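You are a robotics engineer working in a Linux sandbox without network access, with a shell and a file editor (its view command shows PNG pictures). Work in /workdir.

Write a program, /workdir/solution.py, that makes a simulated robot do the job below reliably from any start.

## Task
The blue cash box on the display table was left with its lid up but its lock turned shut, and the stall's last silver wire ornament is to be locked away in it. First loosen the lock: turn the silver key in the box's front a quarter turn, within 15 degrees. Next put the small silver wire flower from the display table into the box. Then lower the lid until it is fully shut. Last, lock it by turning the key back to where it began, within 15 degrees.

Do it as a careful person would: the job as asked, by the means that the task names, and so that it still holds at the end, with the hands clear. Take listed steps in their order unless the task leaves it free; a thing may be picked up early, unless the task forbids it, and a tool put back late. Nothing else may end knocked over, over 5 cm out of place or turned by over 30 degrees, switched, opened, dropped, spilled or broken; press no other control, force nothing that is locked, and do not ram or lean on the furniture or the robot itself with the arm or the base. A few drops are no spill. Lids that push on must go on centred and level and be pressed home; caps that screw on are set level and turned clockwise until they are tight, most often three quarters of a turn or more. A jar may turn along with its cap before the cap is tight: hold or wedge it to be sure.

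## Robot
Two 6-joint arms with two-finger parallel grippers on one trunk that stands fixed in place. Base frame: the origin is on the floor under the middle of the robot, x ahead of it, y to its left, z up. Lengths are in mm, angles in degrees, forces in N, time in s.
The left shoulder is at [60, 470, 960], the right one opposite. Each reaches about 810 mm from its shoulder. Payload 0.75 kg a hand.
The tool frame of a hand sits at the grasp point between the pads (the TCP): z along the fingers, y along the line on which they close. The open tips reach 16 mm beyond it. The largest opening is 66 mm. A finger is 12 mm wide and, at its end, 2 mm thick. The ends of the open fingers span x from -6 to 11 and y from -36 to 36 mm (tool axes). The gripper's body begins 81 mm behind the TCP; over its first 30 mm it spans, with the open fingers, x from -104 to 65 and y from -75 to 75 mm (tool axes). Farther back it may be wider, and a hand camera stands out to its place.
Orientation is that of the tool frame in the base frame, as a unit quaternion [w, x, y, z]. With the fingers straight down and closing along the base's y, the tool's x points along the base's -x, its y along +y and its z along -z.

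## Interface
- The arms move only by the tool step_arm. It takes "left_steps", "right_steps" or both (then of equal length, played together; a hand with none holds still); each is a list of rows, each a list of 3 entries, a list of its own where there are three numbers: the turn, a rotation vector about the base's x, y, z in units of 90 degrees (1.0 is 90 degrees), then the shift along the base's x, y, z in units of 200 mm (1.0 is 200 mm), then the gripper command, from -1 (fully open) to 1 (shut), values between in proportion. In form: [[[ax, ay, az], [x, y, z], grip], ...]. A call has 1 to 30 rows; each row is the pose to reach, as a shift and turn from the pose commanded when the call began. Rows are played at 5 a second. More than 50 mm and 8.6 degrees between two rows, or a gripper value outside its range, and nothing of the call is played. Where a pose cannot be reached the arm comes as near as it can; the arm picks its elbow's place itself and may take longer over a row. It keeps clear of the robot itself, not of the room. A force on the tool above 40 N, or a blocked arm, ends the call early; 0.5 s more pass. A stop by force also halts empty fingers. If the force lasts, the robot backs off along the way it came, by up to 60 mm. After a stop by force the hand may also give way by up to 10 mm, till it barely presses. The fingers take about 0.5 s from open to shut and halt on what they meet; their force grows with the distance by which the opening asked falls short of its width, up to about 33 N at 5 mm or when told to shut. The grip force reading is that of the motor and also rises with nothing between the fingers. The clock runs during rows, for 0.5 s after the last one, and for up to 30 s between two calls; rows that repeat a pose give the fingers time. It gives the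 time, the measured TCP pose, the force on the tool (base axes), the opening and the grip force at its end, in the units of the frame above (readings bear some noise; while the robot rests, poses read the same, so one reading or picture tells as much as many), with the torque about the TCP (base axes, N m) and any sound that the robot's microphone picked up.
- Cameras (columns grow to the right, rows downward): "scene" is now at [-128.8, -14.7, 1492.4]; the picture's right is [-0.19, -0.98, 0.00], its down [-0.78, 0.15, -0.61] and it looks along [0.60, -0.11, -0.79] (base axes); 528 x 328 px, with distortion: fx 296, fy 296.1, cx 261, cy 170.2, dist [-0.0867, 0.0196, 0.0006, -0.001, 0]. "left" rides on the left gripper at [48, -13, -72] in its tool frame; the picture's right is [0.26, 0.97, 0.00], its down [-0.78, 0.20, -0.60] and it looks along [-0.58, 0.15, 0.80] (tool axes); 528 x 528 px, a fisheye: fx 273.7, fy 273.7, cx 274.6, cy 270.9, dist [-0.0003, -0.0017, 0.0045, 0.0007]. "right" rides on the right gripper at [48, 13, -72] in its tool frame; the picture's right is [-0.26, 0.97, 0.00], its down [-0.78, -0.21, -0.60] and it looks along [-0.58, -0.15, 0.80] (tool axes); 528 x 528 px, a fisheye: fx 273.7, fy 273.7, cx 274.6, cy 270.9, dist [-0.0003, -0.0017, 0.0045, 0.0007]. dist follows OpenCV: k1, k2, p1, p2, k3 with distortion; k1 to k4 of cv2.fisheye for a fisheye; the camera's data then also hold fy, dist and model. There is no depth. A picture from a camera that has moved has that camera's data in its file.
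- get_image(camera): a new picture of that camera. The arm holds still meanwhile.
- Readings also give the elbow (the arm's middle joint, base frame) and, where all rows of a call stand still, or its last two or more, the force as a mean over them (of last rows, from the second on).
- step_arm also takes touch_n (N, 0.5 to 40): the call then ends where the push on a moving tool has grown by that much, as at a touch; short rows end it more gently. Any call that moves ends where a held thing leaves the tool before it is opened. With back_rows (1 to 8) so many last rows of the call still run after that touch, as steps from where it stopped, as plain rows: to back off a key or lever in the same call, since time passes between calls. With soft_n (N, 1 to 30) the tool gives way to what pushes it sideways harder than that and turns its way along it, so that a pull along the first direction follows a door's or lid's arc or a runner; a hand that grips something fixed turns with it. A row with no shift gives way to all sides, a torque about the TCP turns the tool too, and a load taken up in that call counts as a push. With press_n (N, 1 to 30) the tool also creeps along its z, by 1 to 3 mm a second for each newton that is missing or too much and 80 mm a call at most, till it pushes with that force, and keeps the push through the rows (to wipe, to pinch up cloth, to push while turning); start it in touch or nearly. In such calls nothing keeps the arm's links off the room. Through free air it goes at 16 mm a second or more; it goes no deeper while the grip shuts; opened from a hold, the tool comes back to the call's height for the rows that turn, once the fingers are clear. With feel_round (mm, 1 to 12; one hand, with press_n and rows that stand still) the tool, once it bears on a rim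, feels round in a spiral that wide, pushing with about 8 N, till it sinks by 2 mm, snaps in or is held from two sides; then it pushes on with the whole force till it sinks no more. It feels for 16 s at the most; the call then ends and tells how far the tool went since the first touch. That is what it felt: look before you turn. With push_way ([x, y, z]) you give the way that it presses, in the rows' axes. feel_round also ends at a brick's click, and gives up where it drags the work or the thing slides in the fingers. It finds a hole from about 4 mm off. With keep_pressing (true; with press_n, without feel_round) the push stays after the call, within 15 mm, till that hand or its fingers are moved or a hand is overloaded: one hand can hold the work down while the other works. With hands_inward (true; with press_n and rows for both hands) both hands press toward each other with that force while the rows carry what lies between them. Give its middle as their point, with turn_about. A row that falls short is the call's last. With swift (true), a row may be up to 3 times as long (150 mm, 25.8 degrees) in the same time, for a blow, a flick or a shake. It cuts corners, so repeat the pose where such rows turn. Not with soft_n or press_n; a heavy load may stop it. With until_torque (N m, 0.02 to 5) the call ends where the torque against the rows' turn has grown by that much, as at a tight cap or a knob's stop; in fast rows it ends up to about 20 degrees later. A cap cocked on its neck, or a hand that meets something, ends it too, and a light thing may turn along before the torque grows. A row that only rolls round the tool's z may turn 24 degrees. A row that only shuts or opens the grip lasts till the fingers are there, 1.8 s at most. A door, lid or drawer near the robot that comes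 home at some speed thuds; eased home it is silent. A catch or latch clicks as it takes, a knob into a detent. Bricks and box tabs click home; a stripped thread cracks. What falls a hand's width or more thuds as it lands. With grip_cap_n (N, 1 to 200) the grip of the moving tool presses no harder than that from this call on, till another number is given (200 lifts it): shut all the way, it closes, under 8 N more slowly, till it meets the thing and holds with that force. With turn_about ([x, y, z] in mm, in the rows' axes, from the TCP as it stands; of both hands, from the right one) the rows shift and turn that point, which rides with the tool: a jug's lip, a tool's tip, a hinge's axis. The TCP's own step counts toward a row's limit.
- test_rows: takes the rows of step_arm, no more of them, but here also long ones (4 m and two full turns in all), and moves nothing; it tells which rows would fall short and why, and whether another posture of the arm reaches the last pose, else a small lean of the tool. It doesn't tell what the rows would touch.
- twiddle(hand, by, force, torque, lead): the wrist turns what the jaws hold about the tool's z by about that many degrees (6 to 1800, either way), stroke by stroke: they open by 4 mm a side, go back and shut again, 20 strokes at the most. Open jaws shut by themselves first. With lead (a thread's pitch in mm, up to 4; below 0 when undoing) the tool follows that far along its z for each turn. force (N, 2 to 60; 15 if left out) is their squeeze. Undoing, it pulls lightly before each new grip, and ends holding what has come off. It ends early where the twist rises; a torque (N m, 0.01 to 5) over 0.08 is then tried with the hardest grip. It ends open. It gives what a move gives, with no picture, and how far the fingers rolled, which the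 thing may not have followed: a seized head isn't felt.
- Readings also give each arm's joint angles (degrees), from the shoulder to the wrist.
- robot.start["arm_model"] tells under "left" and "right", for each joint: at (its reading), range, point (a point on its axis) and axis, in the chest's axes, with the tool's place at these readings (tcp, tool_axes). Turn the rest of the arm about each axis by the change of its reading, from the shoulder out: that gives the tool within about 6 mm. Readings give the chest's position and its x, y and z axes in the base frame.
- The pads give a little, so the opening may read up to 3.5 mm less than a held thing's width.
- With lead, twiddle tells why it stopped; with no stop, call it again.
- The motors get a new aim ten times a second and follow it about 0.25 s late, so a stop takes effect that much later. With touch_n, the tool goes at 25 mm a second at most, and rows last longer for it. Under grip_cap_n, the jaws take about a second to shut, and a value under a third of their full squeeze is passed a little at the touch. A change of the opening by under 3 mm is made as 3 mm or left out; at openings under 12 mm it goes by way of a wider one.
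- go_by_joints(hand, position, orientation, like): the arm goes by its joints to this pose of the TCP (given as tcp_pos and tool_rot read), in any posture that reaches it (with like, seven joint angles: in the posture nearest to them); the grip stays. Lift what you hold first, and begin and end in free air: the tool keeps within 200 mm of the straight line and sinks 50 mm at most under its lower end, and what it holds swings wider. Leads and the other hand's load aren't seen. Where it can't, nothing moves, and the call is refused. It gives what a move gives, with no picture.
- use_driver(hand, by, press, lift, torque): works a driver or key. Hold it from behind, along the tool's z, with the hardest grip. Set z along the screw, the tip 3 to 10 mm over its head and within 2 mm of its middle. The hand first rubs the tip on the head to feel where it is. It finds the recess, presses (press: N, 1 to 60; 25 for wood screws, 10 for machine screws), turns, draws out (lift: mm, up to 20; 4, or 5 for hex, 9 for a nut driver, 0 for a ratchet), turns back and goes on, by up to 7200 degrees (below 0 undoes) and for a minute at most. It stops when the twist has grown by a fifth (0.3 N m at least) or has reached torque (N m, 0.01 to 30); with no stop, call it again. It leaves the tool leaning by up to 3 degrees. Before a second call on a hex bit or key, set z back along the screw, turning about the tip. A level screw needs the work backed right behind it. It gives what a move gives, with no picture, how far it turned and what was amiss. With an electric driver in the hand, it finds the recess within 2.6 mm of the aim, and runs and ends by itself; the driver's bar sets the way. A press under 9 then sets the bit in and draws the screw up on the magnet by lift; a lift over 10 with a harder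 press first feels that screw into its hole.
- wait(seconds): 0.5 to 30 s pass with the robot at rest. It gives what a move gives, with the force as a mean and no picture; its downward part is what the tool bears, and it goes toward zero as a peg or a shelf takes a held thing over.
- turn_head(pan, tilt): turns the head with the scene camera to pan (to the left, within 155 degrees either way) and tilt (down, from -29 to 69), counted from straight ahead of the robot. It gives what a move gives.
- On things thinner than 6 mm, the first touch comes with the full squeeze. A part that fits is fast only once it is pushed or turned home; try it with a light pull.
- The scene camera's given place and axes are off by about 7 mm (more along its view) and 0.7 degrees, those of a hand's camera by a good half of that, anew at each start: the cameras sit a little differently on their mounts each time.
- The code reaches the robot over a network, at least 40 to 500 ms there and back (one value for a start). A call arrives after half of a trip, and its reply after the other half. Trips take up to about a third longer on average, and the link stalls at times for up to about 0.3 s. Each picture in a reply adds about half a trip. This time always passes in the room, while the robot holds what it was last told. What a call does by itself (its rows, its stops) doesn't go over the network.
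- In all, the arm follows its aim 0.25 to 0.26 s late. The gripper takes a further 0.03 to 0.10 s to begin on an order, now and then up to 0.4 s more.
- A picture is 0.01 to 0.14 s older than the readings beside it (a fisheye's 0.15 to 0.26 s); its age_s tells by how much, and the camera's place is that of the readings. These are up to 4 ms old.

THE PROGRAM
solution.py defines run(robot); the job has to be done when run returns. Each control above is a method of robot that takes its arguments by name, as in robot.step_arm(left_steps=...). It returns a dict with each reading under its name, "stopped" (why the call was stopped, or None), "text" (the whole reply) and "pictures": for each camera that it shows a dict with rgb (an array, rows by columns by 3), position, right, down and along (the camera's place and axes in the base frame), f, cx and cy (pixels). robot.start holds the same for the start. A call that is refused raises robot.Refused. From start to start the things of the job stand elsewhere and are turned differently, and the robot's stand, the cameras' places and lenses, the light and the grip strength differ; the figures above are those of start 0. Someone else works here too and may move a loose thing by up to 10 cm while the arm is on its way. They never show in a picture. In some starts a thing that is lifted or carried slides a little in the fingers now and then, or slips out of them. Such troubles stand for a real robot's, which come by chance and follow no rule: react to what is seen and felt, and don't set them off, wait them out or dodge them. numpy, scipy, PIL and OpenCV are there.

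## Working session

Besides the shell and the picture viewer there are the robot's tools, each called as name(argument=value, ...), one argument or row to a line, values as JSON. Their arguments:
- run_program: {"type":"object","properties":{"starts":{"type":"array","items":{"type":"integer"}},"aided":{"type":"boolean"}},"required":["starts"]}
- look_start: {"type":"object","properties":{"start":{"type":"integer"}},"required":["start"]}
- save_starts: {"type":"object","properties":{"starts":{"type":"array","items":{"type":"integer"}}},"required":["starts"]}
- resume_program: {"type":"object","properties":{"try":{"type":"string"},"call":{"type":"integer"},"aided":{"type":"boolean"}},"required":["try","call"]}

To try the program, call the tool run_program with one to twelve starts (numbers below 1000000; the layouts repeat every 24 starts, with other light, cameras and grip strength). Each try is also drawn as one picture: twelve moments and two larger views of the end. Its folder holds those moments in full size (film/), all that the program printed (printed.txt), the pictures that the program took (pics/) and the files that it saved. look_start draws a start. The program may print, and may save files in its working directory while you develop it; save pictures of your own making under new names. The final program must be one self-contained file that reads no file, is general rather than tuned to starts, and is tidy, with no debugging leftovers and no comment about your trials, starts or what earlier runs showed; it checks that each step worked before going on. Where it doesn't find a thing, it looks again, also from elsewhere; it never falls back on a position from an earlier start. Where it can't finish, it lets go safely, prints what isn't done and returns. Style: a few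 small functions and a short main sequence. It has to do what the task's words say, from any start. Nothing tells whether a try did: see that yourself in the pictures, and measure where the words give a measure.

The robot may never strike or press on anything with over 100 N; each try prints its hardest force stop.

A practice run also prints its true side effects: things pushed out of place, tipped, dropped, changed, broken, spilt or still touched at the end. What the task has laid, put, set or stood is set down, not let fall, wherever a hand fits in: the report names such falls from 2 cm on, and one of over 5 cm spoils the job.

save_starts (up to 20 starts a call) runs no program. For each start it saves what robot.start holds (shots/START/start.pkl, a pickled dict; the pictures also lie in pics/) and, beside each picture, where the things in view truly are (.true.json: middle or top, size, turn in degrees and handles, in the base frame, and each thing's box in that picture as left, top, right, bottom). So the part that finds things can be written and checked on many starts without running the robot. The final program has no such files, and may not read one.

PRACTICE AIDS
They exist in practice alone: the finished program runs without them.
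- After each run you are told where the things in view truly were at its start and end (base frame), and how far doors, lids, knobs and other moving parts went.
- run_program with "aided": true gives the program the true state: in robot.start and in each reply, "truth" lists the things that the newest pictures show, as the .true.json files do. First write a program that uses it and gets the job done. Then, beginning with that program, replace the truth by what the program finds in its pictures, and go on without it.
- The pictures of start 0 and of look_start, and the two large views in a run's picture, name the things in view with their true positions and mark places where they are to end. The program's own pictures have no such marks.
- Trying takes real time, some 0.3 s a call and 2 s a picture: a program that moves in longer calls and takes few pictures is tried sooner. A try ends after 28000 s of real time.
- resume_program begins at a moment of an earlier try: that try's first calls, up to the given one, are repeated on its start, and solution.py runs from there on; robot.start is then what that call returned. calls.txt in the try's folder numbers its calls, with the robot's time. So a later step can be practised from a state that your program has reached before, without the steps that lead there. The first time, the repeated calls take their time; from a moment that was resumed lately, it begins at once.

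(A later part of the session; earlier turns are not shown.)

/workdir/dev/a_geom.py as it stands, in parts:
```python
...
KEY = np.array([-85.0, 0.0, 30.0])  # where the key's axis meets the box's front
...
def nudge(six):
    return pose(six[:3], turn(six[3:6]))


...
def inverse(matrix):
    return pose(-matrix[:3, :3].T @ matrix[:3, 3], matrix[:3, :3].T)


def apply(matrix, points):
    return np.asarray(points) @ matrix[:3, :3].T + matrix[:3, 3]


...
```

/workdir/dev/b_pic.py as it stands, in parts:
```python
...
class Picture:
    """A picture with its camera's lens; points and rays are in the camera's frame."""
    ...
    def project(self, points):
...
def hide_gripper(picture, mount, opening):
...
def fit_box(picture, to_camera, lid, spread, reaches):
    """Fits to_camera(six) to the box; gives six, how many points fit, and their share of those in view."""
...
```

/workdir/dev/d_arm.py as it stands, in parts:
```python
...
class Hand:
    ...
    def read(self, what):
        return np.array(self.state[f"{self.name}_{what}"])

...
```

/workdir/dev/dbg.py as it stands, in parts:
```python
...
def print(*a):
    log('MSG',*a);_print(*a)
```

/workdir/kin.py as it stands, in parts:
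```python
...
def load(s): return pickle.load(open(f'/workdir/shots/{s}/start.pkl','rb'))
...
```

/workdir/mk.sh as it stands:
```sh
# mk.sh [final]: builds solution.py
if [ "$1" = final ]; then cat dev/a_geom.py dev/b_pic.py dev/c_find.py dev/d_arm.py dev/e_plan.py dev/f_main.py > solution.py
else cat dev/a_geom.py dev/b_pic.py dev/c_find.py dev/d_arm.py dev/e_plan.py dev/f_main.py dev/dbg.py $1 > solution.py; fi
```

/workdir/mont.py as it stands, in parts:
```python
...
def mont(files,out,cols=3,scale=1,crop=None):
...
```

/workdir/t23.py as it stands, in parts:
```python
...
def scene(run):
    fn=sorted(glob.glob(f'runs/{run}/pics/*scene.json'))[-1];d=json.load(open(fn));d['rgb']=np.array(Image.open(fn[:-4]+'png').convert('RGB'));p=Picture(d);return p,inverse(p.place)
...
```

```bash
cd /workdir && cat dev/e_plan.py; cat lg.sh lf.sh t13.py; ls runs/020_start110
```

```text
# ---------------------------------------------------------------- choosing how to reach

def gripper_blocks(opening):
    """The low and the high corners of blocks that enclose the gripper, in the tool frame."""
    blocks = list(GRIPPER_BLOCKS)
    cuts = [16.5, 11, 5, -1, -7, -13, -20, -28, -37, -46, -70]
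    for front, back in zip(cuts, cuts[1:]):
        low, high, thickness = (np.interp(back, FINGER_SECTIONS[:, 0], size) for size in FINGER_SECTIONS.T[1:])
        for y in (opening / 2, -opening / 2 - thickness):
            blocks.append([[low, y, back], [high, y + thickness, front]])
    return np.array(blocks, float).transpose(1, 0, 2)


def gaps(tool, blocks, points):
    """How far each of the points is from the gripper at this pose, up to the margin."""
    local, found = apply(inverse(tool), points), np.full(len(points), MARGIN)
    near = ((local > blocks[0].min(axis=0) - MARGIN) & (local < blocks[1].max(axis=0) + MARGIN)).all(axis=1)
    outside = np.maximum(np.maximum(blocks[0] - local[near, None], local[near, None] - blocks[1]), 0)
    found[near] = np.linalg.norm(outside, axis=2).min(axis=1, initial=MARGIN)
    return found


def clearance(tool, blocks, points):
    """How far the gripper is from the nearest of the points, or from the table."""
    bottom = tool[2, 3] + (blocks * tool[2, :3]).min(axis=0).sum(axis=1).min()
    return min(gaps(tool, blocks, points).min(), bottom - TABLE_Z)


def crowding(path, blocks, points):
    """A measure of how many of the points come how near to the gripper on its path."""
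    nearest = np.min([gaps(step, blocks, points) for step in path], axis=0)
    return np.log1p(((1 - nearest / MARGIN) ** 2).sum())


def raised(tool, height):
    return pose(height * Z) @ tool


def drawn_back(tool, way):
    return tool @ pose(-way * Z)


def camera_up(tip, bearing, pitch):
    """The tool's pose with the fingertips at this point, closing level, and its camera on top."""
    return pose(tip, tool_axes(heading(bearing, pitch), Z)) @ pose(-TIP)


def ease(hand, path, enough):
    """A merit for the room that the joints have on the path; it falls steeply where they have none."""
    room = max(hand.room_along(path), -20)
    return min(room, enough) + 20 * min(room - 1, 0)


def best_of(ways, merit, trouble):
    merits = [merit(*way) for way in ways]
    if max(merits) == -np.inf:
        raise Failure(trouble)
    return ways[int(np.argmax(merits))]


def cheapest(cost, bounds, guess):
    low, high = np.transpose(bounds)
    return differential_evolution(lambda way: cost(*way), bounds, x0=np.clip(guess, low + 0.1, high - 0.1),
                                  popsize=8, maxiter=24, seed=0, polish=False).x


def key_grip(box, angle, yaw, pitch):
    """The pose that pinches the key's bow when it is turned by this angle."""
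    along, face = heading(yaw, pitch), turn(-X * angle) @ Y
    return box.pose @ pose(KEY - 29 * X, tool_axes(along, np.cross(along, face))) @ pose(-11 * Z)


def plan_key(hands, box, goal):
    """The hand, and its yaw and pitch, that can turn the key to the goal with the most room."""
    def merit(hand, yaw, pitch):
        grip, rolls = key_grip(box, box.key, yaw, pitch), np.linspace(90 - goal, goal + (22 if goal else -22), 3)
        room = hand.room_along([drawn_back(grip, 80)] + [grip @ pose(axes=turn(Z * (box.key - to))) for to in rolls])
        return min(room, 9) - 0.2 * abs(yaw) - 0.3 * (pitch - 39) if room > 1 else -np.inf

    ways = [(hand, yaw, pitch) for hand in hands for yaw in range(-32, 33, 8) for pitch in (39, 45)]
    return best_of(ways, merit, "the key is out of reach")


def view_of(hand, spot):
    """A pose from which the hand's camera looks down on this spot of the table, or None."""
    for bearing in -hand.side * np.array([10, 25, 40]):
        view = pose(spot - 110 * heading(bearing) + 200 * Z, tool_axes(heading(bearing, 55), Z))
        if hand.room_along([view]) > 2:
            return view
    return None


def hold_point(rest):
    """Where the flower is pinched: by its head where it stands, by the top of its foot where it lies."""
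    return max(apply(rest, [[0, 0, 27], [0, 13, 0], [0, -13, 0]]), key=lambda point: point[2])


def across(rest, bearing):
    """By how much the flower's flat lies across the fingers."""
    return abs((bearing_of(rest[:3, 0]) - bearing + 90) % 180 - 90)


def flower_grip(rest, bearing, pitch):
    """The pose that takes the flower: high up where it swings flat between the fingers, else at its widest."""
    ahead, up = (6, 0) if across(rest, bearing) < 55 else (10, -6)
    return camera_up(hold_point(rest) + ahead * heading(bearing) + up * Z, bearing, pitch)


def flower_approach(grip):
    return [raised(drawn_back(grip, 90), 90), drawn_back(grip, 90), drawn_back(grip, 45), grip]


def awkwardness(rest, bearing):
    return np.interp(across(rest, bearing), [25, 45, 60], [0, 1.5, 6])


def hold_merit(hand, rest, obstacles, bearing, pitch, opening):
    grip = flower_grip(rest, bearing, pitch)
    path = flower_approach(grip) + [raised(grip, 35), raised(grip, 70)]
    awkward = awkwardness(rest, bearing) + 0.1 * abs(pitch - 52) + 0.02 * (OPENING - opening)
    return ease(hand, path, 4) - 3 * crowding(path, gripper_blocks(opening), obstacles) - awkward


def plan_pick(hand, rest, obstacles):
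    """The bearing, pitch and opening with which the hand can take the flower and keep clear of all else, or None."""
    ways = [(bearing, pitch, opening) for bearing in hand.side * np.arange(-40, 57, 6) for pitch in (42, 48, 56, 65)
            if hand.room_along(flower_approach(flower_grip(rest, bearing, pitch))) > 0.5
            for opening in {OPENING, min(OPENING, 38 + 0.6 * across(rest, bearing))}]
    return max(ways, key=lambda way: hold_merit(hand, rest, obstacles, *way), default=None)


def plan_release(hand, box, grip, rest):
    """The pose that lets go of the flower as near to the box's floor as the hand can get, and how far above it."""
    blocks, rim = gripper_blocks(hand.opening + LET_GO), apply(box.pose, block_edges(box_blocks(None))[0])
    foot = np.append(hold_point(rest)[:2], spot_under(rest)[2])
    held_pitch, held_foot = np.degrees(np.arcsin(-grip[2, 2])), apply(inverse(grip), foot) * [1, 0, 1]

    def lowest(x, y, bearing, tilt):
        axes, sine = tool_axes(heading(hand.side * bearing, held_pitch - tilt), Z), np.sin(np.radians(tilt))
        spot = apply(box.pose, [x, hand.side * y, FLOOR + FOOT_RADIUS * abs(sine)])
        tool, gap = pose(spot + FLOWER_MIDDLE[2] * sine * heading(hand.side * bearing) - axes @ held_foot, axes), 1.0
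        for step in (24, 12, 6, 3, 1.5):
            gap += step * (clearance(raised(tool, gap + step - 1.5), blocks, rim) < 1)
        return raised(tool, gap), gap

    def cost(x, y, bearing, tilt):
        tool, gap = lowest(x, y, bearing, tilt)
        to_wall = min(x - BOX_LOW[0], BOX_HIGH[1] - y, 42)
        return gap + 0.3 * abs(tilt) - 0.3 * to_wall - 1.5 * ease(hand, [tool, raised(tool, 65 - gap)], 7)

    bounds = [(-56, 0), (58, 96), (-42, 25), (-14, min(22, held_pitch - 30))]
    tool, gap = lowest(*cheapest(cost, bounds, [-55, 95, -30, held_pitch - 42]))
    return tool, gap if hand.room_along([tool, raised(tool, 65 - gap)]) > 0 else np.inf


def plan_aside(hand, taker, box, grip, rest, obstacles):
    """The move of the held flower over the table after which the taker can get a good hold of it, or None."""
    start, options = spot_under(rest), []
    nearest = min(box.front, start[0]) - start[0]
    for spot in start + np.mgrid[nearest:nearest + 80:25, -180:181:15, 0:1].reshape(3, -1).T:
        if box.distance_to(spot) < 45:
            continue
        holds = {bearing: hold_merit(taker, flower_at_rest(spot, bearing, 0), obstacles, bearing, 48, 56)
                 for bearing in taker.side * np.arange(-40, 41, 8)}
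        for twist in range(-64, 65, 8):
            move = pose(spot, turn(Z * twist)) @ pose(-start)
            merit = max(hold - awkwardness(move @ rest, bearing) for bearing, hold in holds.items())
            options.append((merit - 0.005 * distance(grip, move @ grip), move))
    blocks = np.concatenate([gripper_blocks(hand.opening + LET_GO), np.array(FLOWER_BLOCK)[:, None]], axis=1)
    bearable = crowding([raised(grip, 10)], blocks, obstacles) + 1
    for merit, move in sorted(options, key=lambda option: -option[0]):
        path = [raised(step, 10) for step in in_steps([grip, move @ grip], 25)]
        if merit > -2 and hand.room_along(path) > 1 and crowding(path, blocks, obstacles) < bearable:
            return move
    return None


def lid_grip(box, angle, inset, y, yaw, pitch):
    """The pose with the lid between the open fingers, by inset within its free edge."""
    lid, along = lid_pose(angle), heading(yaw, pitch)
    edge = apply(lid, [LID_LOW[0] + inset, y, LID_HIGH[2] / 2])
    return box.pose @ pose(edge, tool_axes(along, np.cross(lid[:3, 2], along))) @ pose([0, -2, 14])


def lid_arc(box, first, last_yaw):
    """The poses that draw the lid over by its corner and lower it on one finger, which slides under its lip."""
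    inset, y, yaw, pitch = first
    knots = np.array([[15, 0, LIP_HOLD, last_yaw, 30], [45, 0, LIP_HOLD, min(last_yaw, -15), 42],
                      [80, 7, y - 5, 0.8 * yaw, max(pitch, 45)], [LID_OPEN, inset, y, yaw, pitch]])
    return [lid_grip(box, angle, *(np.interp(angle, knots[:, 0], column) for column in knots.T[1:]))
            for angle in np.linspace(box.lid, 15, 13)]


def plan_lid(hand, box):
    """The way to hold the lid at first, and the hand's last yaw, with which the hand can lower it."""
    def merit(first, last_yaw):
        arc = lid_arc(box, first, last_yaw)
        room = hand.room_along([drawn_back(arc[0], 100)] + arc)
        return min(room, 7) + 0.12 * (first[2] + last_yaw) if room > -4 else -np.inf

    firsts = [(13, 95, -20, 55), (13, 102, -30, 48), (14, 108, -40, 40), (16, 110, -50, 32), (20, 112, -45, 25),
              (20, 112, -60, 25), (24, 114, -55, 10), (20, 116, -70, 15)]
    return best_of([(first, yaw) for first in firsts for yaw in (-5, -18, -28, -36)], merit, "the lid is out of reach")
# lg.sh RUN: brief log;  lf.sh full
grep -v "step_arm\|go_by\|  fit\|seam" runs/$1/log.txt | sed 's/np\.\(float64\|int64\)//g; s/array//g; s/\.0\b//g' | cut -c1-170
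sed 's/np\.\(float64\|int64\)//g; s/array//g; s/step_arm//; s/box-rel//; s/ M \[[^]]*\]//; s/\.0\b//g' runs/$1/log.txt | grep -n "" | sed -n "$2p" | cut -c1-190
import pickle,glob,sys
from mont import mont
d=sys.argv[1];ns=[int(x) for x in sys.argv[2].split(',')]
fs=[pickle.load(open(glob.glob(f'{d}/h{n:02d}_*.pkl')[0],'rb'))['pic']['rgb'] for n in ns]
mont(fs,sys.argv[3] if len(sys.argv)>3 else 'view/a.png',3,1)
calls.txt
film
film.png
h01_left.pkl
h02_left.pkl
h03_left.pkl
h04_left.pkl
h05_left.pkl
h06_left.pkl
h07_left.pkl
h08_right.pkl
h09_right.pkl
h10_right.pkl
h11_right.pkl
h12_right.pkl
h13_right.pkl
h14_right.pkl
h15_right.pkl
h16_right.pkl
h17_right.pkl
h18_right.pkl
h19_right.pkl
h20_right.pkl
h21_right.pkl
h22_right.pkl
h23_right.pkl
h24_right.pkl
h25_right.pkl
h26_right.pkl
h27_right.pkl
h28_right.pkl
h29_right.pkl
h30_right.pkl
h31_right.pkl
log.txt
pics
printed.txt
solution.py
```

```bash
cd /workdir && sh lf.sh 020_start110 1,125 | grep -v "  fit"
```

```text
1:  [1.9] l    [ 278.7  298.5 1055.7] q [ 38. -16. 107.   0.  88.  38.] w 66 0 F [ 9. -9.  7.]  
2:  [3.6] r    [ 281.9 -301.1 1055.3] q [ 37. -15. 107.   0.  88.  37.] w 66 0.1 F [11.  9.  7.]  
3:  locate [595.4  93.3 740. ] 20.2 105 (1.5s)
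4:  > plan_key ('left', (0, 39)) (0.1s)
5:  [9] l go_by_joints   [-208.     4.9  137.1] q [ 69.  47.  65. -53.  76. -73.] w 66 0.2 F [-9. 23.  2.]  
6:  photo 1
7:    TRUTH {'ox key': [0], 'flower': [[564, -121, 762], 132, 0], 'sh box': [[586, 95, 768], -70, 0], 'ox lid': [105], ' roses': [[585, 409, 813], -90, 0]}
10:  has_moved False
11:  [12.6] l  {'grip_cap_n': 200}  [-199.9   -9.1  146.5] q [ 69.  48.  65. -53.  76. -73.] w 30 0 F [-1.  5.  3.]  
12:  [13.8] l    [-175.6    1.1   81.1] q [ 65.  51.  70. -52.  66. -66.] w 30 0 F [ 2. -6.  5.]  
13:  photo 2
14:    TRUTH {'ox key': [0], 'flower': [[564, -121, 762], 132, 0], 'sh box': [[586, 95, 768], -70, 0], 'ox lid': [105], ' roses': [[585, 409, 813], -90, 0]}
17:  [15.3] l    [-147.7    2.2   55.2] q [ 62.  54.  69. -54.  63. -65.] w 30 0.1 F [-11.  19.   6.]  
18:  photo 3
19:    TRUTH {'ox key': [0], 'flower': [[564, -121, 762], 132, 0], 'sh box': [[586, 95, 768], -70, 0], 'ox lid': [105], ' roses': [[585, 409, 813], -90, 0]}
22:  [17.1] l    [-123.     1.3   36.8] q [ 60.  57.  67. -56.  61. -65.] w 30 0 F [-12.  19.   7.]  
23:  photo 4
24:    TRUTH {'ox key': [0], 'flower': [[564, -121, 762], 132, 0], 'sh box': [[586, 95, 768], -70, 0], 'ox lid': [105], ' roses': [[585, 409, 813], -90, 0]}
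27:  [20.4] l  {'grip_cap_n': 15}  [-120.8   -1.3   36.6] q [ 60.  57.  67. -56.  60. -65.] w 2.4 16.4 F [-8. 15.  6.]  
28:MSG hook key 70
29:  [23.8] l    [-120.8    1.5   37.1] q [ 60.  58.  66. -56.  62.  14.] w 10.5 15.3 F [-10.  20.   5.]  
30:  [25.1] l  {'grip_cap_n': 200}  [-121.6    1.9   36.3] q [ 60.  58.  66. -56.  62.  15.] w 29.7 0.1 F [-8. 14.  5.]  
31:  [26.4] l    [-151.8   -0.9   59.7] q [ 63.  55.  68. -54.  66.  15.] w 29.7 0 F [ 11. -22.  -9.]  
32:MSG Unlocking the box: the key has not turned
33:  [28.1] l    [-204.    14.8  172.7] q [ 68.  39.  73. -50.  75.  10.] w 29.7 0.1 F [  9. -21.  -4.]  
34:  [29.9] l go_by_joints   [-222.5  299.6  302.8] q [ 38. -14. 108.  -0.  87.  38.] w 29.7 0.1 F [ 11. -10.   5.]  
35:  [31.2] l  {'grip_cap_n': 200}  [-223.2  300.   302.9] q [ 38. -14. 108.   0.  87.  38.] w 65.7 0 F [11. -9.  5.]  
36:  locate [595.2  93.5 740. ] 20.1 105 (1.6s)
37:  > plan_key ('left', (0, 39)) (0.1s)
38:  [36.6] l go_by_joints   [-207.8    6.   138.2] q [ 69.  47.  66. -53.  76. -73.] w 65.7 0.1 F [-8. 22.  2.]  
39:  photo 5
40:    TRUTH {'ox key': [81.5], 'flower': [[564, -121, 762], 132, 0], 'sh box': [[585, 96, 768], -70, 0], 'ox lid': [105], ' roses': [[585, 409, 813], -90, 0]}
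43:  [38.3] l  {'grip_cap_n': 200}  [-199.8   -7.8  146.7] q [ 69.  47.  66. -53.  76. -73.] w 29.7 0 F [-7. 20.  3.]  
44:  [39.6] l    [-176.     2.9   82.8] q [ 65.  50.  71. -53.  66. -65.] w 29.7 0.1 F [ 2. -6.  4.]  
45:  photo 6
46:    TRUTH {'ox key': [81.6], 'flower': [[564, -121, 762], 132, 0], 'sh box': [[618, 60, 768], -63, 0], 'ox lid': [105], ' roses': [[585, 409, 813], -90, 0]}
49:  [41.1] l    [-147.4    1.3   54.2] q [ 62.  54.  70. -54.  63. -65.] w 29.7 0.1 F [-10.  19.   6.]  
50:  photo 7
51:    TRUTH {'ox key': [81.6], 'flower': [[564, -121, 762], 132, 0], 'sh box': [[637, 41, 768], -59, 0], 'ox lid': [105], ' roses': [[585, 409, 813], -90, 0]}
54:  has_moved True
55:  [44.5] l    [-177.8   -1.4   76.7] q [ 66.  51.  70. -53.  66. -65.] w 29.7 0.1 F [  9. -20. -10.]  
56:MSG Unlocking the box: the box has been moved
57:  [46] l    [-203.6    5.8  186.1] q [ 68.  39.  71. -49.  75. -73.] w 29.7 0 F [-0.  3. -8.]  
58:  [48.2] l go_by_joints   [-223.3  298.6  303. ] q [ 38. -14. 108.   0.  87.  37.] w 29.7 0 F [ 11. -10.   4.]  
59:  [49.5] l  {'grip_cap_n': 200}  [-223.2  299.7  302.7] q [ 38. -14. 108.   0.  87.  37.] w 65.7 0.1 F [ 11. -11.   5.]  
60:  locate [646.9  38.5 740. ] 30.9 105 (1.4s)
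61:  > plan_key ('right', (32, 39)) (0.1s)
62:  [54.8] r go_by_joints   [-200.   -47.3  139. ] q [ 32.  30.  98.  75.  25. 106.] w 66 0.1 F [-14.  -8.   4.]  
63:  photo 8
64:    TRUTH {'ox key': [81.6], 'flower': [[564, -121, 762], 132, 0], 'sh box': [[637, 41, 768], -59, 0], 'ox lid': [105], ' roses': [[585, 409, 813], -90, 0]}
67:  [56.5] r  {'grip_cap_n': 200}  [-193.7  -51.2  135.7] q [ 31.  30.  98.  76.  25. 106.] w 30 0.2 F [-8. -6.  4.]  
68:  [57.5] r    [-171.   -31.5   79.7] q [34. 40. 93. 89. 23. 92.] w 30 0 F [-12.  -8.   7.]  
69:  photo 9
70:    TRUTH {'ox key': [81.6], 'flower': [[564, -121, 762], 132, 0], 'sh box': [[637, 41, 768], -59, 0], 'ox lid': [105], ' roses': [[585, 409, 813], -90, 0]}
73:  [59.1] r    [-142.4  -17.9   53.9] q [35. 48. 83. 87. 22. 97.] w 30 0.1 F [-13. -11.   7.]  
74:  photo 10
75:    TRUTH {'ox key': [81.6], 'flower': [[564, -121, 762], 132, 0], 'sh box': [[637, 41, 768], -59, 0], 'ox lid': [105], ' roses': [[538, -250, 814], -90, 0]}
78:  [60.4] r    [-141.1  -16.2   55.6] q [34. 50. 81. 90. 25. 94.] w 30 0.1 F [-13.  -9.   7.]  
79:  [61.5] r    [-121.4   -4.8   36.4] q [ 35.  56.  72.  84.  24. 102.] w 30 0 F [-15. -12.   8.]  
80:  photo 11
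81:    TRUTH {'ox key': [81.6], 'flower': [[565, -120, 762], 131, 0], 'sh box': [[637, 41, 768], -59, 0], 'ox lid': [105], ' roses': [[538, -250, 814], -90, 0]}
84:  [62.8] r    [-120.6   -5.3   36.2] q [ 35.  57.  72.  87.  26. 100.] w 30 0.1 F [-16. -10.   9.]  
85:  [65] r  {'grip_cap_n': 15}  [-120.4   -5.1   35.9] q [ 35.  57.  72.  87.  26. 100.] w 21 15.6 F [-12.  -8.  10.]  
86:  [67.1] r  {'grip_cap_n': 200}  [-120.5   -5.1   35.8] q [ 35.  57.  71.  87.  26. 101.] w 29.7 0 F [2. 0. 1.]  ['heard: click']
87:  [68.4] r    [-143.8  -23.7   59.3] q [33. 50. 81. 90. 28. 94.] w 29.7 0.1 F [ 17.  11. -12.]  
88:MSG Unlocking the box: the key lies across the fingers
89:  [70.3] r    [-256.4   43.1  178.7] q [ 44.  21. 110.  98.  20.  94.] w 29.7 0.1 F [12. 11. -7.]  
90:  [73.1] r go_by_joints   [-489.  -100.3  298. ] q [ 38. -14. 109.   0.  87.  38.] w 29.7 0 F [-0.  1. -9.]  
91:  [74.4] r  {'grip_cap_n': 200}  [-489.3 -101.5  298.7] q [ 38. -14. 109.   0.  87.  38.] w 65.7 0 F [ 0.  2. -9.]  
92:  locate [647.1  38.3 740. ] 31 105 (1.7s)
93:  > plan_key ('right', (32, 39)) (0.2s)
94:  [79.9] r go_by_joints   [-199.4  -47.3  138.2] q [31. 30. 98. 75. 25. -5.] w 65.7 0.1 F [-13.  -8.   5.]  
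95:  photo 12
96:    TRUTH {'ox key': [89.9], 'flower': [[567, -119, 762], 129, 0], 'sh box': [[637, 41, 768], -59, 0], 'ox lid': [105], ' roses': [[585, 409, 813], -90, 0]}
99:  [81.6] r  {'grip_cap_n': 200}  [-196.2  -49.8  135.5] q [31. 30. 98. 75. 25. -5.] w 29.7 0 F [-10.  -7.   4.]  
100:  [82.7] r    [-169.1  -31.7   80.2] q [ 33.  41.  91.  86.  24. -16.] w 29.7 0 F [-13.  -9.   6.]  
101:  photo 13
102:    TRUTH {'ox key': [89.9], 'flower': [[567, -119, 762], 129, 0], 'sh box': [[637, 41, 768], -59, 0], 'ox lid': [105], ' roses': [[585, 409, 813], -90, 0]}
105:  [84.2] r    [-143.7  -17.8   52.4] q [ 35.  48.  84.  90.  23. -18.] w 29.7 0.1 F [-12. -11.   8.]  
106:  photo 14
107:    TRUTH {'ox key': [89.9], 'flower': [[567, -119, 762], 129, 0], 'sh box': [[637, 41, 768], -59, 0], 'ox lid': [105], ' roses': [[538, -250, 814], -90, 0]}
110:  [85.5] r    [-137.7  -16.    57.1] q [ 35.  48.  82.  86.  22. -14.] w 29.7 0 F [-7. -7. -0.]  
111:  [86.6] r    [-124.4   -5.6   35.6] q [ 36.  53.  76.  85.  21. -12.] w 29.7 0.1 F [-14. -11.   8.]  
112:  photo 15
113:    TRUTH {'ox key': [89.9], 'flower': [[567, -119, 762], 129, 0], 'sh box': [[637, 41, 768], -59, 0], 'ox lid': [105], ' roses': [[538, -250, 814], -90, 0]}
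116:  [87.9] r    [-120.5   -5.1   35.8] q [ 36.  54.  75.  83.  22. -10.] w 29.7 0 F [-16. -10.   9.]  
117:  [90.5] r  {'grip_cap_n': 15}  [-119.5   -5.4   36.9] q [36. 54. 74. 82. 22. -9.] w 12.6 11.4 F [-7. -5.  7.]  
118:  [92.2] r  {'until_torque': 0.4}  [-119.    -3.8   37.5] q [36. 54. 74. 82. 22. 15.] w 12.9 14.6 F [-11.  -9.   8.]  
119:  [93.8] r  {'until_torque': 0.4}  [-119.1   -3.4   37.5] q [36. 54. 74. 82. 22.  7.] w 12 14.9 F [-4. -2.  5.]  
120:  [94.9] r  {'until_torque': 0.4}  [-119.1   -3.4   37.4] q [36. 54. 74. 82. 22. -0.] w 11.4 13.5 F [-3. -3.  6.]  
121:  [96] r  {'until_torque': 0.4}  [-119.1   -3.9   37.2] q [36. 54. 74. 82. 22. -8.] w 11.7 14.4 F [-4. -1.  5.]  
122:  [97.6] r  {'until_torque': 0.4}  [-119.5   -3.9   37. ] q [ 36.  54.  74.  82.  22. -16.] w 12.9 17.2 F [-5. -4.  7.]  
123:  [99.2] r  {'until_torque': 0.4}  [-119.2   -4.9   38.1] q [ 36.  54.  74.  83.  23. -25.] w 10.8 15.4 F [-1.  0.  4.]  
124:  [100.9] r  {'until_torque': 0.4}  [-119.5   -4.4   37.8] q [ 36.  54.  74.  82.  23. -32.] w 11.4 16.3 F [-8. -5.  8.]  
125:  [103] r  {'grip_cap_n': 200}  [-119.1   -4.3   38.2] q [ 36.  54.  74.  83.  23. -33.] w 30.3 0 F [2. 2. 0.]  
```

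```bash
cd /workdir && sh lf.sh 020_start110 125,300 | grep -v "  fit" | sed "s/'flower.*'sh box'/box/; s/'ox lid.*//" | cut -c1-150
```

```text
125:  [103] r  {'grip_cap_n': 200}  [-119.1   -4.3   38.2] q [ 36.  54.  74.  83.  23. -33.] w 30.3 0 F [2. 2. 0.]  
126:  [104.3] r    [-146.   -21.6   61.8] q [ 34.  46.  84.  86.  24. -39.] w 30.3 0.1 F [ 16.  11. -12.]  
127:MSG Unlocking the box: the key has not turned
128:  [106.2] r    [-256.8   46.8  176.9] q [ 45.  18. 110.  86.  16. -31.] w 30.3 0 F [12. 12. -6.]  
129:  [108.8] r go_by_joints   [-489.4  -98.9  297.6] q [ 38. -14. 109.   0.  87.  38.] w 30.3 0 F [  0.   1. -10.]  
130:  [110.9] r  {'grip_cap_n': 200}  [-489.4  -99.7  298. ] q [ 38. -14. 109.   0.  87.  38.] w 66 0.1 F [-3.  1. -2.]  
131:  locate [654.6  40.8 740. ] 32.6 105 (1.6s)
132:  > plan_key ('right', (32, 39)) (0.1s)
133:  [116.2] r go_by_joints   [-199.8  -47.5  138.6] q [30. 31. 95. 72. 28. -3.] w 66 0.1 F [-14.  -8.   4.]  
134:  photo 16
135:    TRUTH {'ox key': [90], box: [[644, 43, 768], -58, 0], 
138:  [117.9] r  {'grip_cap_n': 200}  [-195.7  -50.7  134.8] q [30. 32. 95. 72. 28. -3.] w 30 0.1 F [-13.  -7.   2.]  
139:  [119] r    [-168.9  -32.7   80. ] q [ 32.  42.  88.  83.  26. -14.] w 30 0 F [-14. -10.   7.]  
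140:  photo 17
141:    TRUTH {'ox key': [90], box: [[644, 43, 768], -58, 0], 
144:  [120.5] r    [-142.6  -17.6   53.3] q [ 34.  50.  80.  83.  25. -12.] w 30 0 F [-14. -11.   7.]  
145:  photo 18
146:    TRUTH {'ox key': [90], box: [[644, 43, 768], -58, 0], 
149:  [122.2] r    [-121.3   -3.9   35.9] q [35. 55. 72. 79. 24. -7.] w 30 0 F [-14. -11.   8.]  
150:  photo 19
151:    TRUTH {'ox key': [90], box: [[644, 43, 768], -58, 0], 
154:  [123.5] r    [-121.6   -3.9   34.5] q [35. 55. 72. 76. 24. -4.] w 30 0.2 F [ 13.  10. -12.]  
155:  [124.3] r    [-120.3   -4.9   38.2] q [35. 55. 72. 78. 24. -7.] w 30 0 F [ 17.  14. -12.]  
156:  [127.2] r  {'grip_cap_n': 15}  [-121.3   -6.    38.2] q [35. 55. 72. 79. 25. -7.] w 11.1 13.9 F [12. 10. -5.]  
157:  [129.4] r  {'until_torque': 0.4}  [-122.2   -6.2   38.3] q [35. 54. 73. 78. 24. 17.] w 10.2 14.5 F [12.  7. -5.]  
158:  [131] r  {'until_torque': 0.4}  [-121.7   -5.1   42.6] q [35. 54. 72. 78. 24. 10.] w 0 1.7 F [-0. -0. -4.]  
159:  [132] r  {'until_torque': 0.4}  [-121.    -5.    43.2] q [35. 54. 72. 78. 24.  9.] w 0 2.2 F [2. 1. 1.] stopped in row 1 (right hand): the held 
160:  [133] r  {'until_torque': 0.4}  [-121.6   -5.3   42.4] q [35. 54. 73. 77. 24.  2.] w 0 2.2 F [2. 1. 0.]  
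161:  [134.1] r  {'until_torque': 0.4}  [-122.4   -3.8   42.2] q [35. 54. 72. 77. 24. -5.] w 0 1.9 F [-5. -4.  1.]  
162:  [135.2] r  {'until_torque': 0.4}  [-122.1   -4.    43. ] q [ 35.  54.  72.  77.  24. -14.] w 0 1.6 F [-9. -6.  3.]  
163:  [136.3] r  {'until_torque': 0.4}  [-122.    -3.6   43.4] q [ 35.  54.  72.  77.  24. -21.] w 0 1.9 F [-12.  -8.   4.]  
164:  [137.6] r  {'grip_cap_n': 200}  [-122.1   -3.7   43.4] q [ 35.  54.  72.  76.  24. -21.] w 30 0 F [-8. -6.  1.]  
165:  [138.8] r    [-148.9  -20.6   52.9] q [ 33.  49.  81.  81.  26. -28.] w 30 0 F [ 16.  12. -12.]  
166:MSG Unlocking the box: the key has not turned
167:  [140.9] r    [-263.6   57.3  171.2] q [ 45.  19. 110.  83.  16. -22.] w 30 0.1 F [13. 10. -6.]  
168:  [143.4] r go_by_joints   [-499.5  -83.8  297.8] q [ 38. -14. 109.   0.  87.  37.] w 30 0 F [  0.   2. -10.]  
169:  [145.5] r  {'grip_cap_n': 200}  [-499.7  -84.3  298.1] q [ 38. -14. 109.   0.  87.  37.] w 66 0.1 F [-2.  0. -2.]  
170:  locate [662.8  46.9 740. ] 32.3 105 (1.5s)
171:  > plan_key ('right', (32, 39)) (0.2s)
172:  [150.8] r go_by_joints   [-199.9  -47.7  137.4] q [30. 33. 92. 70. 28. -1.] w 66 0 F [-14.  -8.   4.]  
173:  photo 20
174:    TRUTH {'ox key': [89.8], box: [[652, 49, 768], -58, 0], 
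177:  [152.5] r  {'grip_cap_n': 200}  [-195.7  -50.5  134.9] q [30. 33. 92. 70. 28. -1.] w 30 0.1 F [-7. -5.  4.]  
178:  [153.6] r    [-171.6  -31.    81. ] q [ 32.  43.  86.  80.  26. -10.] w 30 0 F [-14.  -9.   7.]  
179:  photo 21
180:    TRUTH {'ox key': [89.8], box: [[652, 49, 768], -58, 0], 
183:  [155.1] r    [-141.8  -17.6   54.1] q [34. 51. 76. 78. 25. -6.] w 30 0 F [-16. -11.   7.]  
184:  photo 22
185:    TRUTH {'ox key': [89.8], box: [[652, 49, 768], -58, 0], 
188:  [156.7] r    [-121.2   -4.5   35.4] q [35. 57. 68. 74. 24. -1.] w 30 0.1 F [-16. -13.   9.]  
189:  photo 23
190:    TRUTH {'ox key': [89.8], box: [[652, 49, 768], -58, 0], 
193:  [158] r    [-120.9   -3.9   34.2] q [35. 57. 68. 73. 24. -1.] w 30 0.1 F [ 18.  12. -13.]  
194:  [158.9] r    [-121.5   -4.8   34.5] q [35. 57. 68. 73. 25. -1.] w 30 0 F [ 16.  13. -14.]  
195:  [159.8] r    [-122.9   -5.3   36.4] q [35. 57. 68. 71. 25.  1.] w 30 0 F [  5.   4. -10.]  
196:  [162.4] r  {'grip_cap_n': 15}  [-122.7   -4.5   38.6] q [35. 57. 68. 71. 25.  1.] w 10.8 13.2 F [ 8.  4. -3.]  
197:  [163.9] r  {'until_torque': 0.4}  [-121.4   -2.7   42.6] q [35. 56. 68. 70. 25. 27.] w 0 25.7 F [-6. -4. -4.]  
198:  [164.9] r  {'until_torque': 0.4}  [-121.    -3.3   43.1] q [35. 56. 68. 69. 25. 27.] w 0 24.5 F [2. 1. 0.] stopped in row 1 (right hand): the he
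199:  [165.9] r  {'until_torque': 0.4}  [-121.6   -3.1   42.4] q [35. 56. 68. 68. 25. 21.] w 0 24.9 F [-11.  -6.   2.]  
200:  [167] r  {'until_torque': 0.4}  [-121.1   -2.5   43.6] q [35. 56. 68. 69. 25. 11.] w 0 24.7 F [10.  7. -3.]  
201:  [168.1] r  {'until_torque': 0.4}  [-121.4   -2.9   43.1] q [35. 56. 68. 69. 25.  4.] w 0 24.9 F [-7. -4.  2.]  
202:  [169.2] r  {'until_torque': 0.4}  [-121.4   -2.9   43.1] q [35. 56. 68. 69. 25. -4.] w 0 25.2 F [-12.  -7.   4.]  
203:  [170.3] r  {'until_torque': 0.4}  [-121.3   -2.8   43.5] q [ 35.  56.  68.  69.  25. -13.] w 0 25.2 F [-2. -0.  2.]  
204:  [171.5] r  {'grip_cap_n': 200}  [-121.    -2.7   43.8] q [ 35.  56.  68.  69.  25. -13.] w 30 0 F [-4. -3.  2.]  
205:  [172.8] r    [-151.6  -19.5   51.5] q [ 34.  50.  78.  75.  25. -20.] w 30 0 F [ 17.  12. -11.]  
206:MSG Unlocking the box: the key has not turned
207:  [175] r    [-268.8   56.9  170.6] q [ 45.  20. 107.  73.  17. -12.] w 30 0.1 F [14. 12. -6.]  
208:  [177.3] r go_by_joints   [-505.4  -86.8  302.2] q [ 38. -14. 108.   0.  87.  37.] w 30 0.1 F [10.  9.  3.]  
209:  [179.4] r  {'grip_cap_n': 200}  [-506.2  -87.5  302.9] q [ 38. -14. 108.   0.  87.  37.] w 66 0.1 F [-2.  0. -2.]  
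210:  locate [671.7  54.  740. ] 31.7 105 (1.6s)
211:  > plan_key ('right', (32, 39)) (0.2s)
212:  [184.8] r go_by_joints   [-200.5  -47.2  137.4] q [31. 34. 90. 67. 28.  3.] w 66 0.1 F [-15.  -9.   4.]  
213:  photo 24
214:    TRUTH {'ox key': [89.2], box: [[661, 56, 768], -58, 0], 
217:  [186.5] r  {'grip_cap_n': 200}  [-195.3  -51.3  134.4] q [31. 35. 89. 67. 28.  3.] w 30 0.1 F [-15. -10.   4.]  
218:  [187.5] r    [-171.7  -33.7   78.7] q [33. 45. 83. 78. 25. -7.] w 30 0 F [-13. -10.   7.]  
219:  photo 25
220:    TRUTH {'ox key': [89.2], box: [[661, 56, 768], -58, 0], 
223:  [189] r    [-142.2  -16.2   53.8] q [34. 53. 72. 74. 25. -1.] w 30 0 F [-15. -11.   7.]  
224:  photo 26
225:    TRUTH {'ox key': [89.2], box: [[661, 56, 768], -58, 0], 
228:  [190.4] r    [-122.2   -4.5   37.3] q [36. 59. 64. 68. 24.  6.] w 30 0.1 F [-17. -12.  10.]  
229:  photo 27
230:    TRUTH {'ox key': [89.2], box: [[661, 56, 768], -58, 0], 
233:  [193.5] r  {'grip_cap_n': 15}  [-120.2   -3.2   36.5] q [36. 59. 64. 68. 24.  6.] w 12.6 15.9 F [-13.  -9.   8.]  
234:  [195.2] r  {'until_torque': 0.4}  [-118.9   -1.1   37.7] q [36. 59. 63. 66. 24. 31.] w 12 16.8 F [-14. -10.   8.]  
235:  [196.3] r  {'until_torque': 0.4}  [-118.2   -0.3   37.9] q [36. 59. 63. 67. 24. 22.] w 10.8 13 F [-12.  -7.   8.]  
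236:  [197.9] r  {'until_torque': 0.4}  [-118.6    0.    37.7] q [36. 59. 63. 67. 24. 14.] w 10.2 15.2 F [-10.  -6.   7.]  
237:  [199] r  {'until_torque': 0.4}  [-118.4    0.1   37.5] q [36. 59. 62. 67. 25.  8.] w 10.5 15.4 F [-22. -13.   9.]  
238:  [200.6] r  {'until_torque': 0.4}  [-118.8    0.5   37.2] q [36. 59. 62. 67. 25.  0.] w 11.4 17.2 F [-19. -12.   8.]  
239:  [202.2] r  {'until_torque': 0.4}  [-118.8    0.4   37. ] q [36. 60. 62. 67. 26. -9.] w 12.3 16.8 F [-13.  -8.   8.]  
240:  [203.8] r  {'until_torque': 0.4}  [-119.1    1.1   37.7] q [ 36.  60.  62.  67.  26. -17.] w 10.5 16.6 F [-18. -10.   9.]  
241:  [205.4] r  {'grip_cap_n': 200}  [-119.1    1.1   37.7] q [ 36.  60.  62.  67.  26. -17.] w 29.4 0.1 F [-3. -3.  1.]  
242:  [206.7] r    [-141.9  -19.7   60.1] q [ 34.  52.  73.  73.  26. -25.] w 29.4 0.2 F [ 17.  13. -12.]  
243:MSG Unlocking the box: the key has not turned
244:  [208.8] r    [-273.9   65.8  178.5] q [ 47.  20. 107.  81.  15. -26.] w 29.4 0 F [12. 11. -6.]  
245:  [211.3] r go_by_joints   [-515.5  -92.8  302.6] q [ 38. -14. 108.   1.  87.  37.] w 29.4 0 F [10.  9.  4.]  
246:  [213.8] r  {'grip_cap_n': 200}  [-516.6  -94.7  302.8] q [ 38. -14. 108.   0.  87.  37.] w 65.4 0.1 F [-2.  0. -1.]  
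247:  locate [678.   58.3 740. ] 31.9 105 (1.4s)
248:  > plan_key ('right', (32, 39)) (0.2s)
249:  [218.9] r go_by_joints   [-200.3  -47.5  137.2] q [31. 36. 87. 65. 28.  5.] w 65.4 0 F [-16.  -8.   5.]  
250:  photo 28
251:    TRUTH {'ox key': [90], box: [[667, 60, 768], -58, 0], 
254:  [220.6] r  {'grip_cap_n': 200}  [-194.1  -50.1  135.8] q [31. 36. 87. 64. 28.  6.] w 29.4 0 F [-10.  -6.   3.]  
255:  [222] r    [-170.9  -34.1   80.1] q [32. 46. 81. 78. 26. -7.] w 29.4 0.1 F [-12. -10.   6.]  
256:  photo 29
257:    TRUTH {'ox key': [90], box: [[667, 60, 768], -58, 0], 
260:  [223.5] r    [-142.5  -16.7   55.8] q [34. 54. 70. 72. 25.  1.] w 29.4 0 F [-16. -12.   8.]  
261:  photo 30
262:    TRUTH {'ox key': [90], box: [[667, 60, 768], -58, 0], 
265:  [225.2] r    [-121.3   -5.9   35.6] q [35. 61. 60. 64. 26. 10.] w 29.4 0.1 F [-20. -13.   8.]  
266:  photo 31
267:    TRUTH {'ox key': [90], box: [[667, 60, 768], -58, 0], 
270:  [228] r  {'grip_cap_n': 15}  [-119.4   -4.2   36.6] q [35. 61. 59. 64. 26. 10.] w 12.9 14.4 F [-14. -10.   8.]  
271:  [230] r  {'until_torque': 0.4}  [-118.3   -2.1   37.2] q [36. 61. 59. 63. 25. 34.] w 12.6 15.7 F [-1. -5.  8.]  
272:  [231.1] r  {'until_torque': 0.4}  [-118.6   -1.6   37.6] q [36. 61. 59. 63. 25. 27.] w 11.7 12.9 F [-7. -6.  8.]  
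273:  [232.7] r  {'until_torque': 0.4}  [-119.3   -0.8   37.7] q [36. 61. 59. 64. 26. 19.] w 11.1 14.9 F [-20. -11.  10.]  
274:  [233.7] r  {'until_torque': 0.4}  [-119.    -0.6   37.3] q [35. 61. 59. 64. 26. 11.] w 11.4 15.2 F [-16.  -9.  10.]  
275:  [235.3] r  {'until_torque': 0.4}  [-119.2   -0.3   37.2] q [35. 61. 59. 64. 26.  3.] w 12.3 16.7 F [-5. -4.  8.]  
276:  [236.9] r  {'until_torque': 0.4}  [-118.9   -0.5   36.7] q [35. 61. 59. 64. 27. -5.] w 13.5 16.5 F [-17. -12.   9.]  
277:  [238.5] r  {'until_torque': 0.4}  [-118.9    1.4   37. ] q [ 35.  61.  59.  65.  27. -15.] w 9.9 15.5 F [-8. -6.  8.]  
278:  [240.6] r  {'grip_cap_n': 200}  [-119.     1.5   37. ] q [ 35.  61.  59.  65.  27. -15.] w 29.7 0 F [4. 3. 0.]  
279:  [241.9] r    [-144.5  -20.2   58.5] q [ 33.  53.  70.  70.  27. -22.] w 29.7 0.1 F [ 19.  13. -12.]  
280:MSG Unlocking the box: the key has not turned
281:  [244] r    [-280.8   65.5  175.4] q [ 46.  20. 107.  81.  15. -26.] w 29.7 0 F [11. 11. -5.]  
282:  [246.4] r go_by_joints   [-523.7  -93.   303. ] q [ 38. -14. 108.   0.  87.  38.] w 29.7 0.1 F [12. 10.  4.]  
283:  [248.5] r  {'grip_cap_n': 200}  [-523.9  -93.4  303.1] q [ 38. -14. 108.   0.  87.  38.] w 65.7 0 F [-3.  0. -2.]  
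284:MSG Not done: Unlocking the box
285:MSG Not done: Putting the flower in
286:MSG Not done: Shutting the lid
287:MSG Not done: Locking the box
```

```bash
cd /workdir && cat mont.py && cat > t60.py <<'E'
import pickle,glob,sys,numpy as np,cv2
exec(open('dev/a_geom.py').read()+open('dev/b_pic.py').read())
from mont import mont
def crop(f,s=60):
    d=pickle.load(open(f,'rb'));p=Picture(d['pic']);tc=inverse(d['tool']@d['mount'])@d['box']
    c=p.project(apply(tc,KEY-20*X)).astype(int)
    im=np.pad(d['pic']['rgb'],((s,s),(s,s),(0,0)))[c[1]:c[1]+2*s,c[0]:c[0]+2*s]
    im=cv2.resize(im,None,fx=3,fy=3,interpolation=cv2.INTER_CUBIC)
    k=[t['now'] for t in d['truth'] if 'key' in t['name']]
    cv2.putText(im,f"{f[-13:-4]} {k}",(3,15),0,0.5,(255,0,0),1)
    return im
fs=[glob.glob(f'runs/{a.split(":")[0]}/h{int(a.split(":")[1]):02d}_*.pkl')[0] for a in sys.argv[1:]]
mont([crop(f) for f in fs],'view/a.png',4,1)
E
python3 t60.py $(for n in 2 3 4 6 9 10 11 13 14 15 17 18; do echo 020_start110:$n; done)
```

```text
import sys
from PIL import Image
def mont(files,out,cols=3,scale=1,crop=None):
    ims=[Image.open(f).convert('RGB') if isinstance(f,str) else Image.fromarray(f) for f in files]
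    if crop: ims=[i.crop(crop) for i in ims]
    ims=[i.resize((int(i.width*scale),int(i.height*scale)),Image.LANCZOS) for i in ims]
    w=max(i.width for i in ims);h=max(i.height for i in ims)
    cols=min(cols,len(ims))
    W=Image.new('RGB',(w*cols,h*((len(ims)+cols-1)//cols)))
    for k,i in enumerate(ims): W.paste(i,((k%cols)*w,(k//cols)*h))
    W.save(out)
if __name__=='__main__':
    mont(sys.argv[3:],'/workdir/view/a.png',int(sys.argv[1]),float(sys.argv[2]))
```

View /workdir/view/a.png

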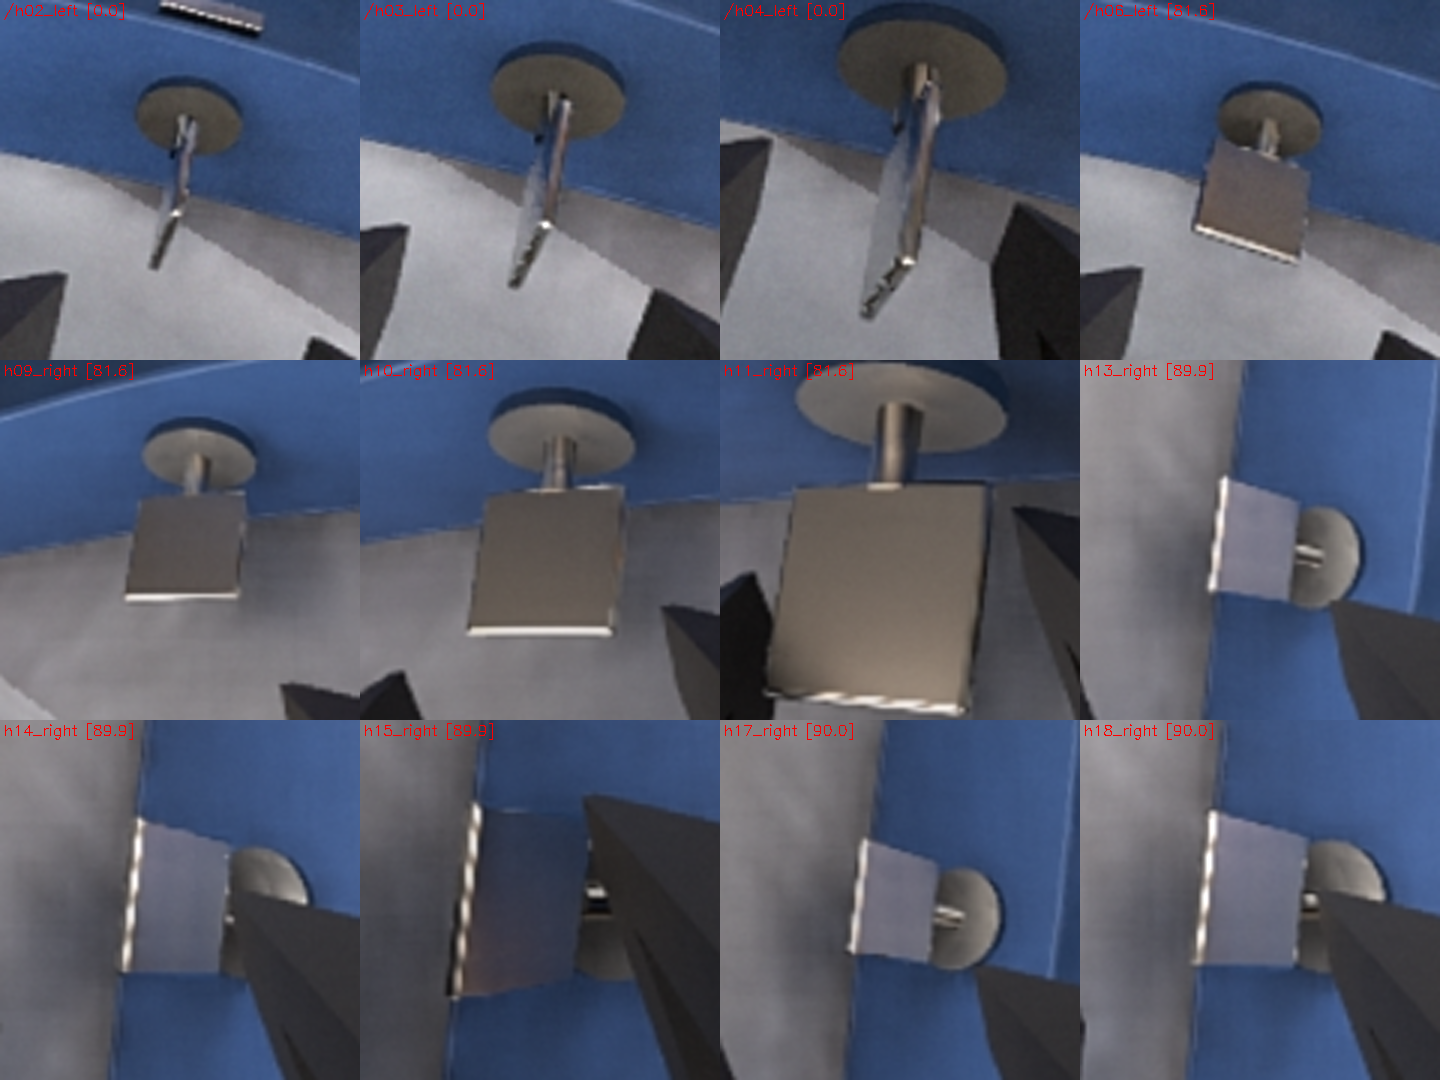

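```bash
cd /workdir && cat > t61.py <<'E'
import pickle,glob,sys,numpy as np,cv2
exec(open('dev/a_geom.py').read()+open('dev/b_pic.py').read())
out=[]
for f in sorted(glob.glob('runs/01[6-9]*/h*.pkl')+glob.glob('runs/020*/h*.pkl')):
    d=pickle.load(open(f,'rb'))
    if not d['truth'] or d['box'] is None or d['mount'] is None: continue
    k=[t['now'] for t in d['truth'] if 'key' in t['name']]
    if not k: continue
    rel=inverse(d['box'])@d['tool']
    way=np.linalg.norm(rel[:3,3]-(KEY-36*X))
    c=apply(inverse(rel@d['mount']),KEY-25*X)
    if way<150 and c[2]/np.linalg.norm(c)>0.8 and d['opening']>25: out.append((f,k[0],way,d['lid']))
print(len(out))
import collections
print(collections.Counter((round(o[1]/10)*10,round(o[2]/20)*20) for o in out))
# refine the poses
class B: pass
res=[]
for f,k,way,lid in out:
    d=pickle.load(open(f,'rb'));p=Picture(d['pic']);hide_gripper(p,d['mount'],d['opening'])
    def fit(spread,reaches): return fit_box(p,lambda six:inverse(d['tool']@nudge(six)@d['mount'])@d['box'],lid,np.repeat(spread,3),reaches)
    near,far=fit((6.0,2.0),(18,10,6,3,2)),fit((14.0,5.0),(50,30,18,10,6,3,2))
    six,count,share=far if far[1]*far[2]>1.1*near[1]*near[2] else near
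    if share>0.55 and count*share>26: res.append(dict(f=f,k=k,way=way,lid=lid,tc=inverse(d['tool']@nudge(six)@d['mount'])@d['box']))
print(len(res));pickle.dump(res,open('keyset.pkl','wb'))
E
time python3 t61.py; python3 - <<'E'
import json,glob
print(open(glob.glob('/workdir/shots/*/pics/*scene.true.json')[0]).read()[:1500])
E
```

```text
565
Counter({(90, 140): 65, (0, 140): 56, (0, 80): 56, (0, 40): 56, (90, 40): 56, (90, 80): 51, (90, 100): 44, (0, 0): 43, (90, 0): 39, (90, 120): 34, (90, 60): 11, (0, 20): 5, (40, 0): 5, (40, 140): 4, (40, 80): 4, (40, 40): 4, (50, 140): 3, (50, 80): 3, (50, 40): 3, (90, 20): 2, (80, 140): 2, (80, 80): 2, (80, 40): 2, (50, 0): 2, (30, 140): 2, (30, 80): 2, (30, 40): 2, (80, 0): 1, (30, 0): 1, (50, 20): 1, (60, 140): 1, (60, 80): 1, (60, 40): 1, (60, 0): 1})
549
{"time_s": 0.0, "things": [{"name": "cash box key", "centre": [500.0, 27.0, 774.0], "handles": [[483.0, 17.0, 770.0]], "moves": "turns", "axis": [-0.92, -0.4, 0.0], "pivot": [504.0, 26.0, 770.0], "now": 0.0, "shut_open": [0.0, 90.0], "box": [240, 182, 249, 200]}, {"name": "wire flower", "centre": [533.0, -164.0, 762.0], "size": [51.0, 42.0, 44.0], "yaw": 12.0, "tilt": 0, "foot_top_z": [740.0, 784.0], "box": [294, 177, 304, 191]}, {"name": "cash box", "centre": [582.0, 60.0, 768.0], "size": [250.0, 176.0, 56.0], "yaw": -66.0, "tilt": 0, "foot_top_z": [740.0, 796.0], "box": [193, 145, 277, 209]}, {"name": "cash box lid", "centre": [700.0, 112.0, 874.0], "handles": [[707.0, 115.0, 964.0]], "moves": "turns", "axis": [-0.4, 0.92, 0.0], "pivot": [660.0, 94.0, 794.0], "now": 105.0, "shut_open": [0.0, 105.0], "box": [186, 98, 256, 164]}]}
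real	1m36.661s
user	1m34.339s
sys	0m1.064s
```

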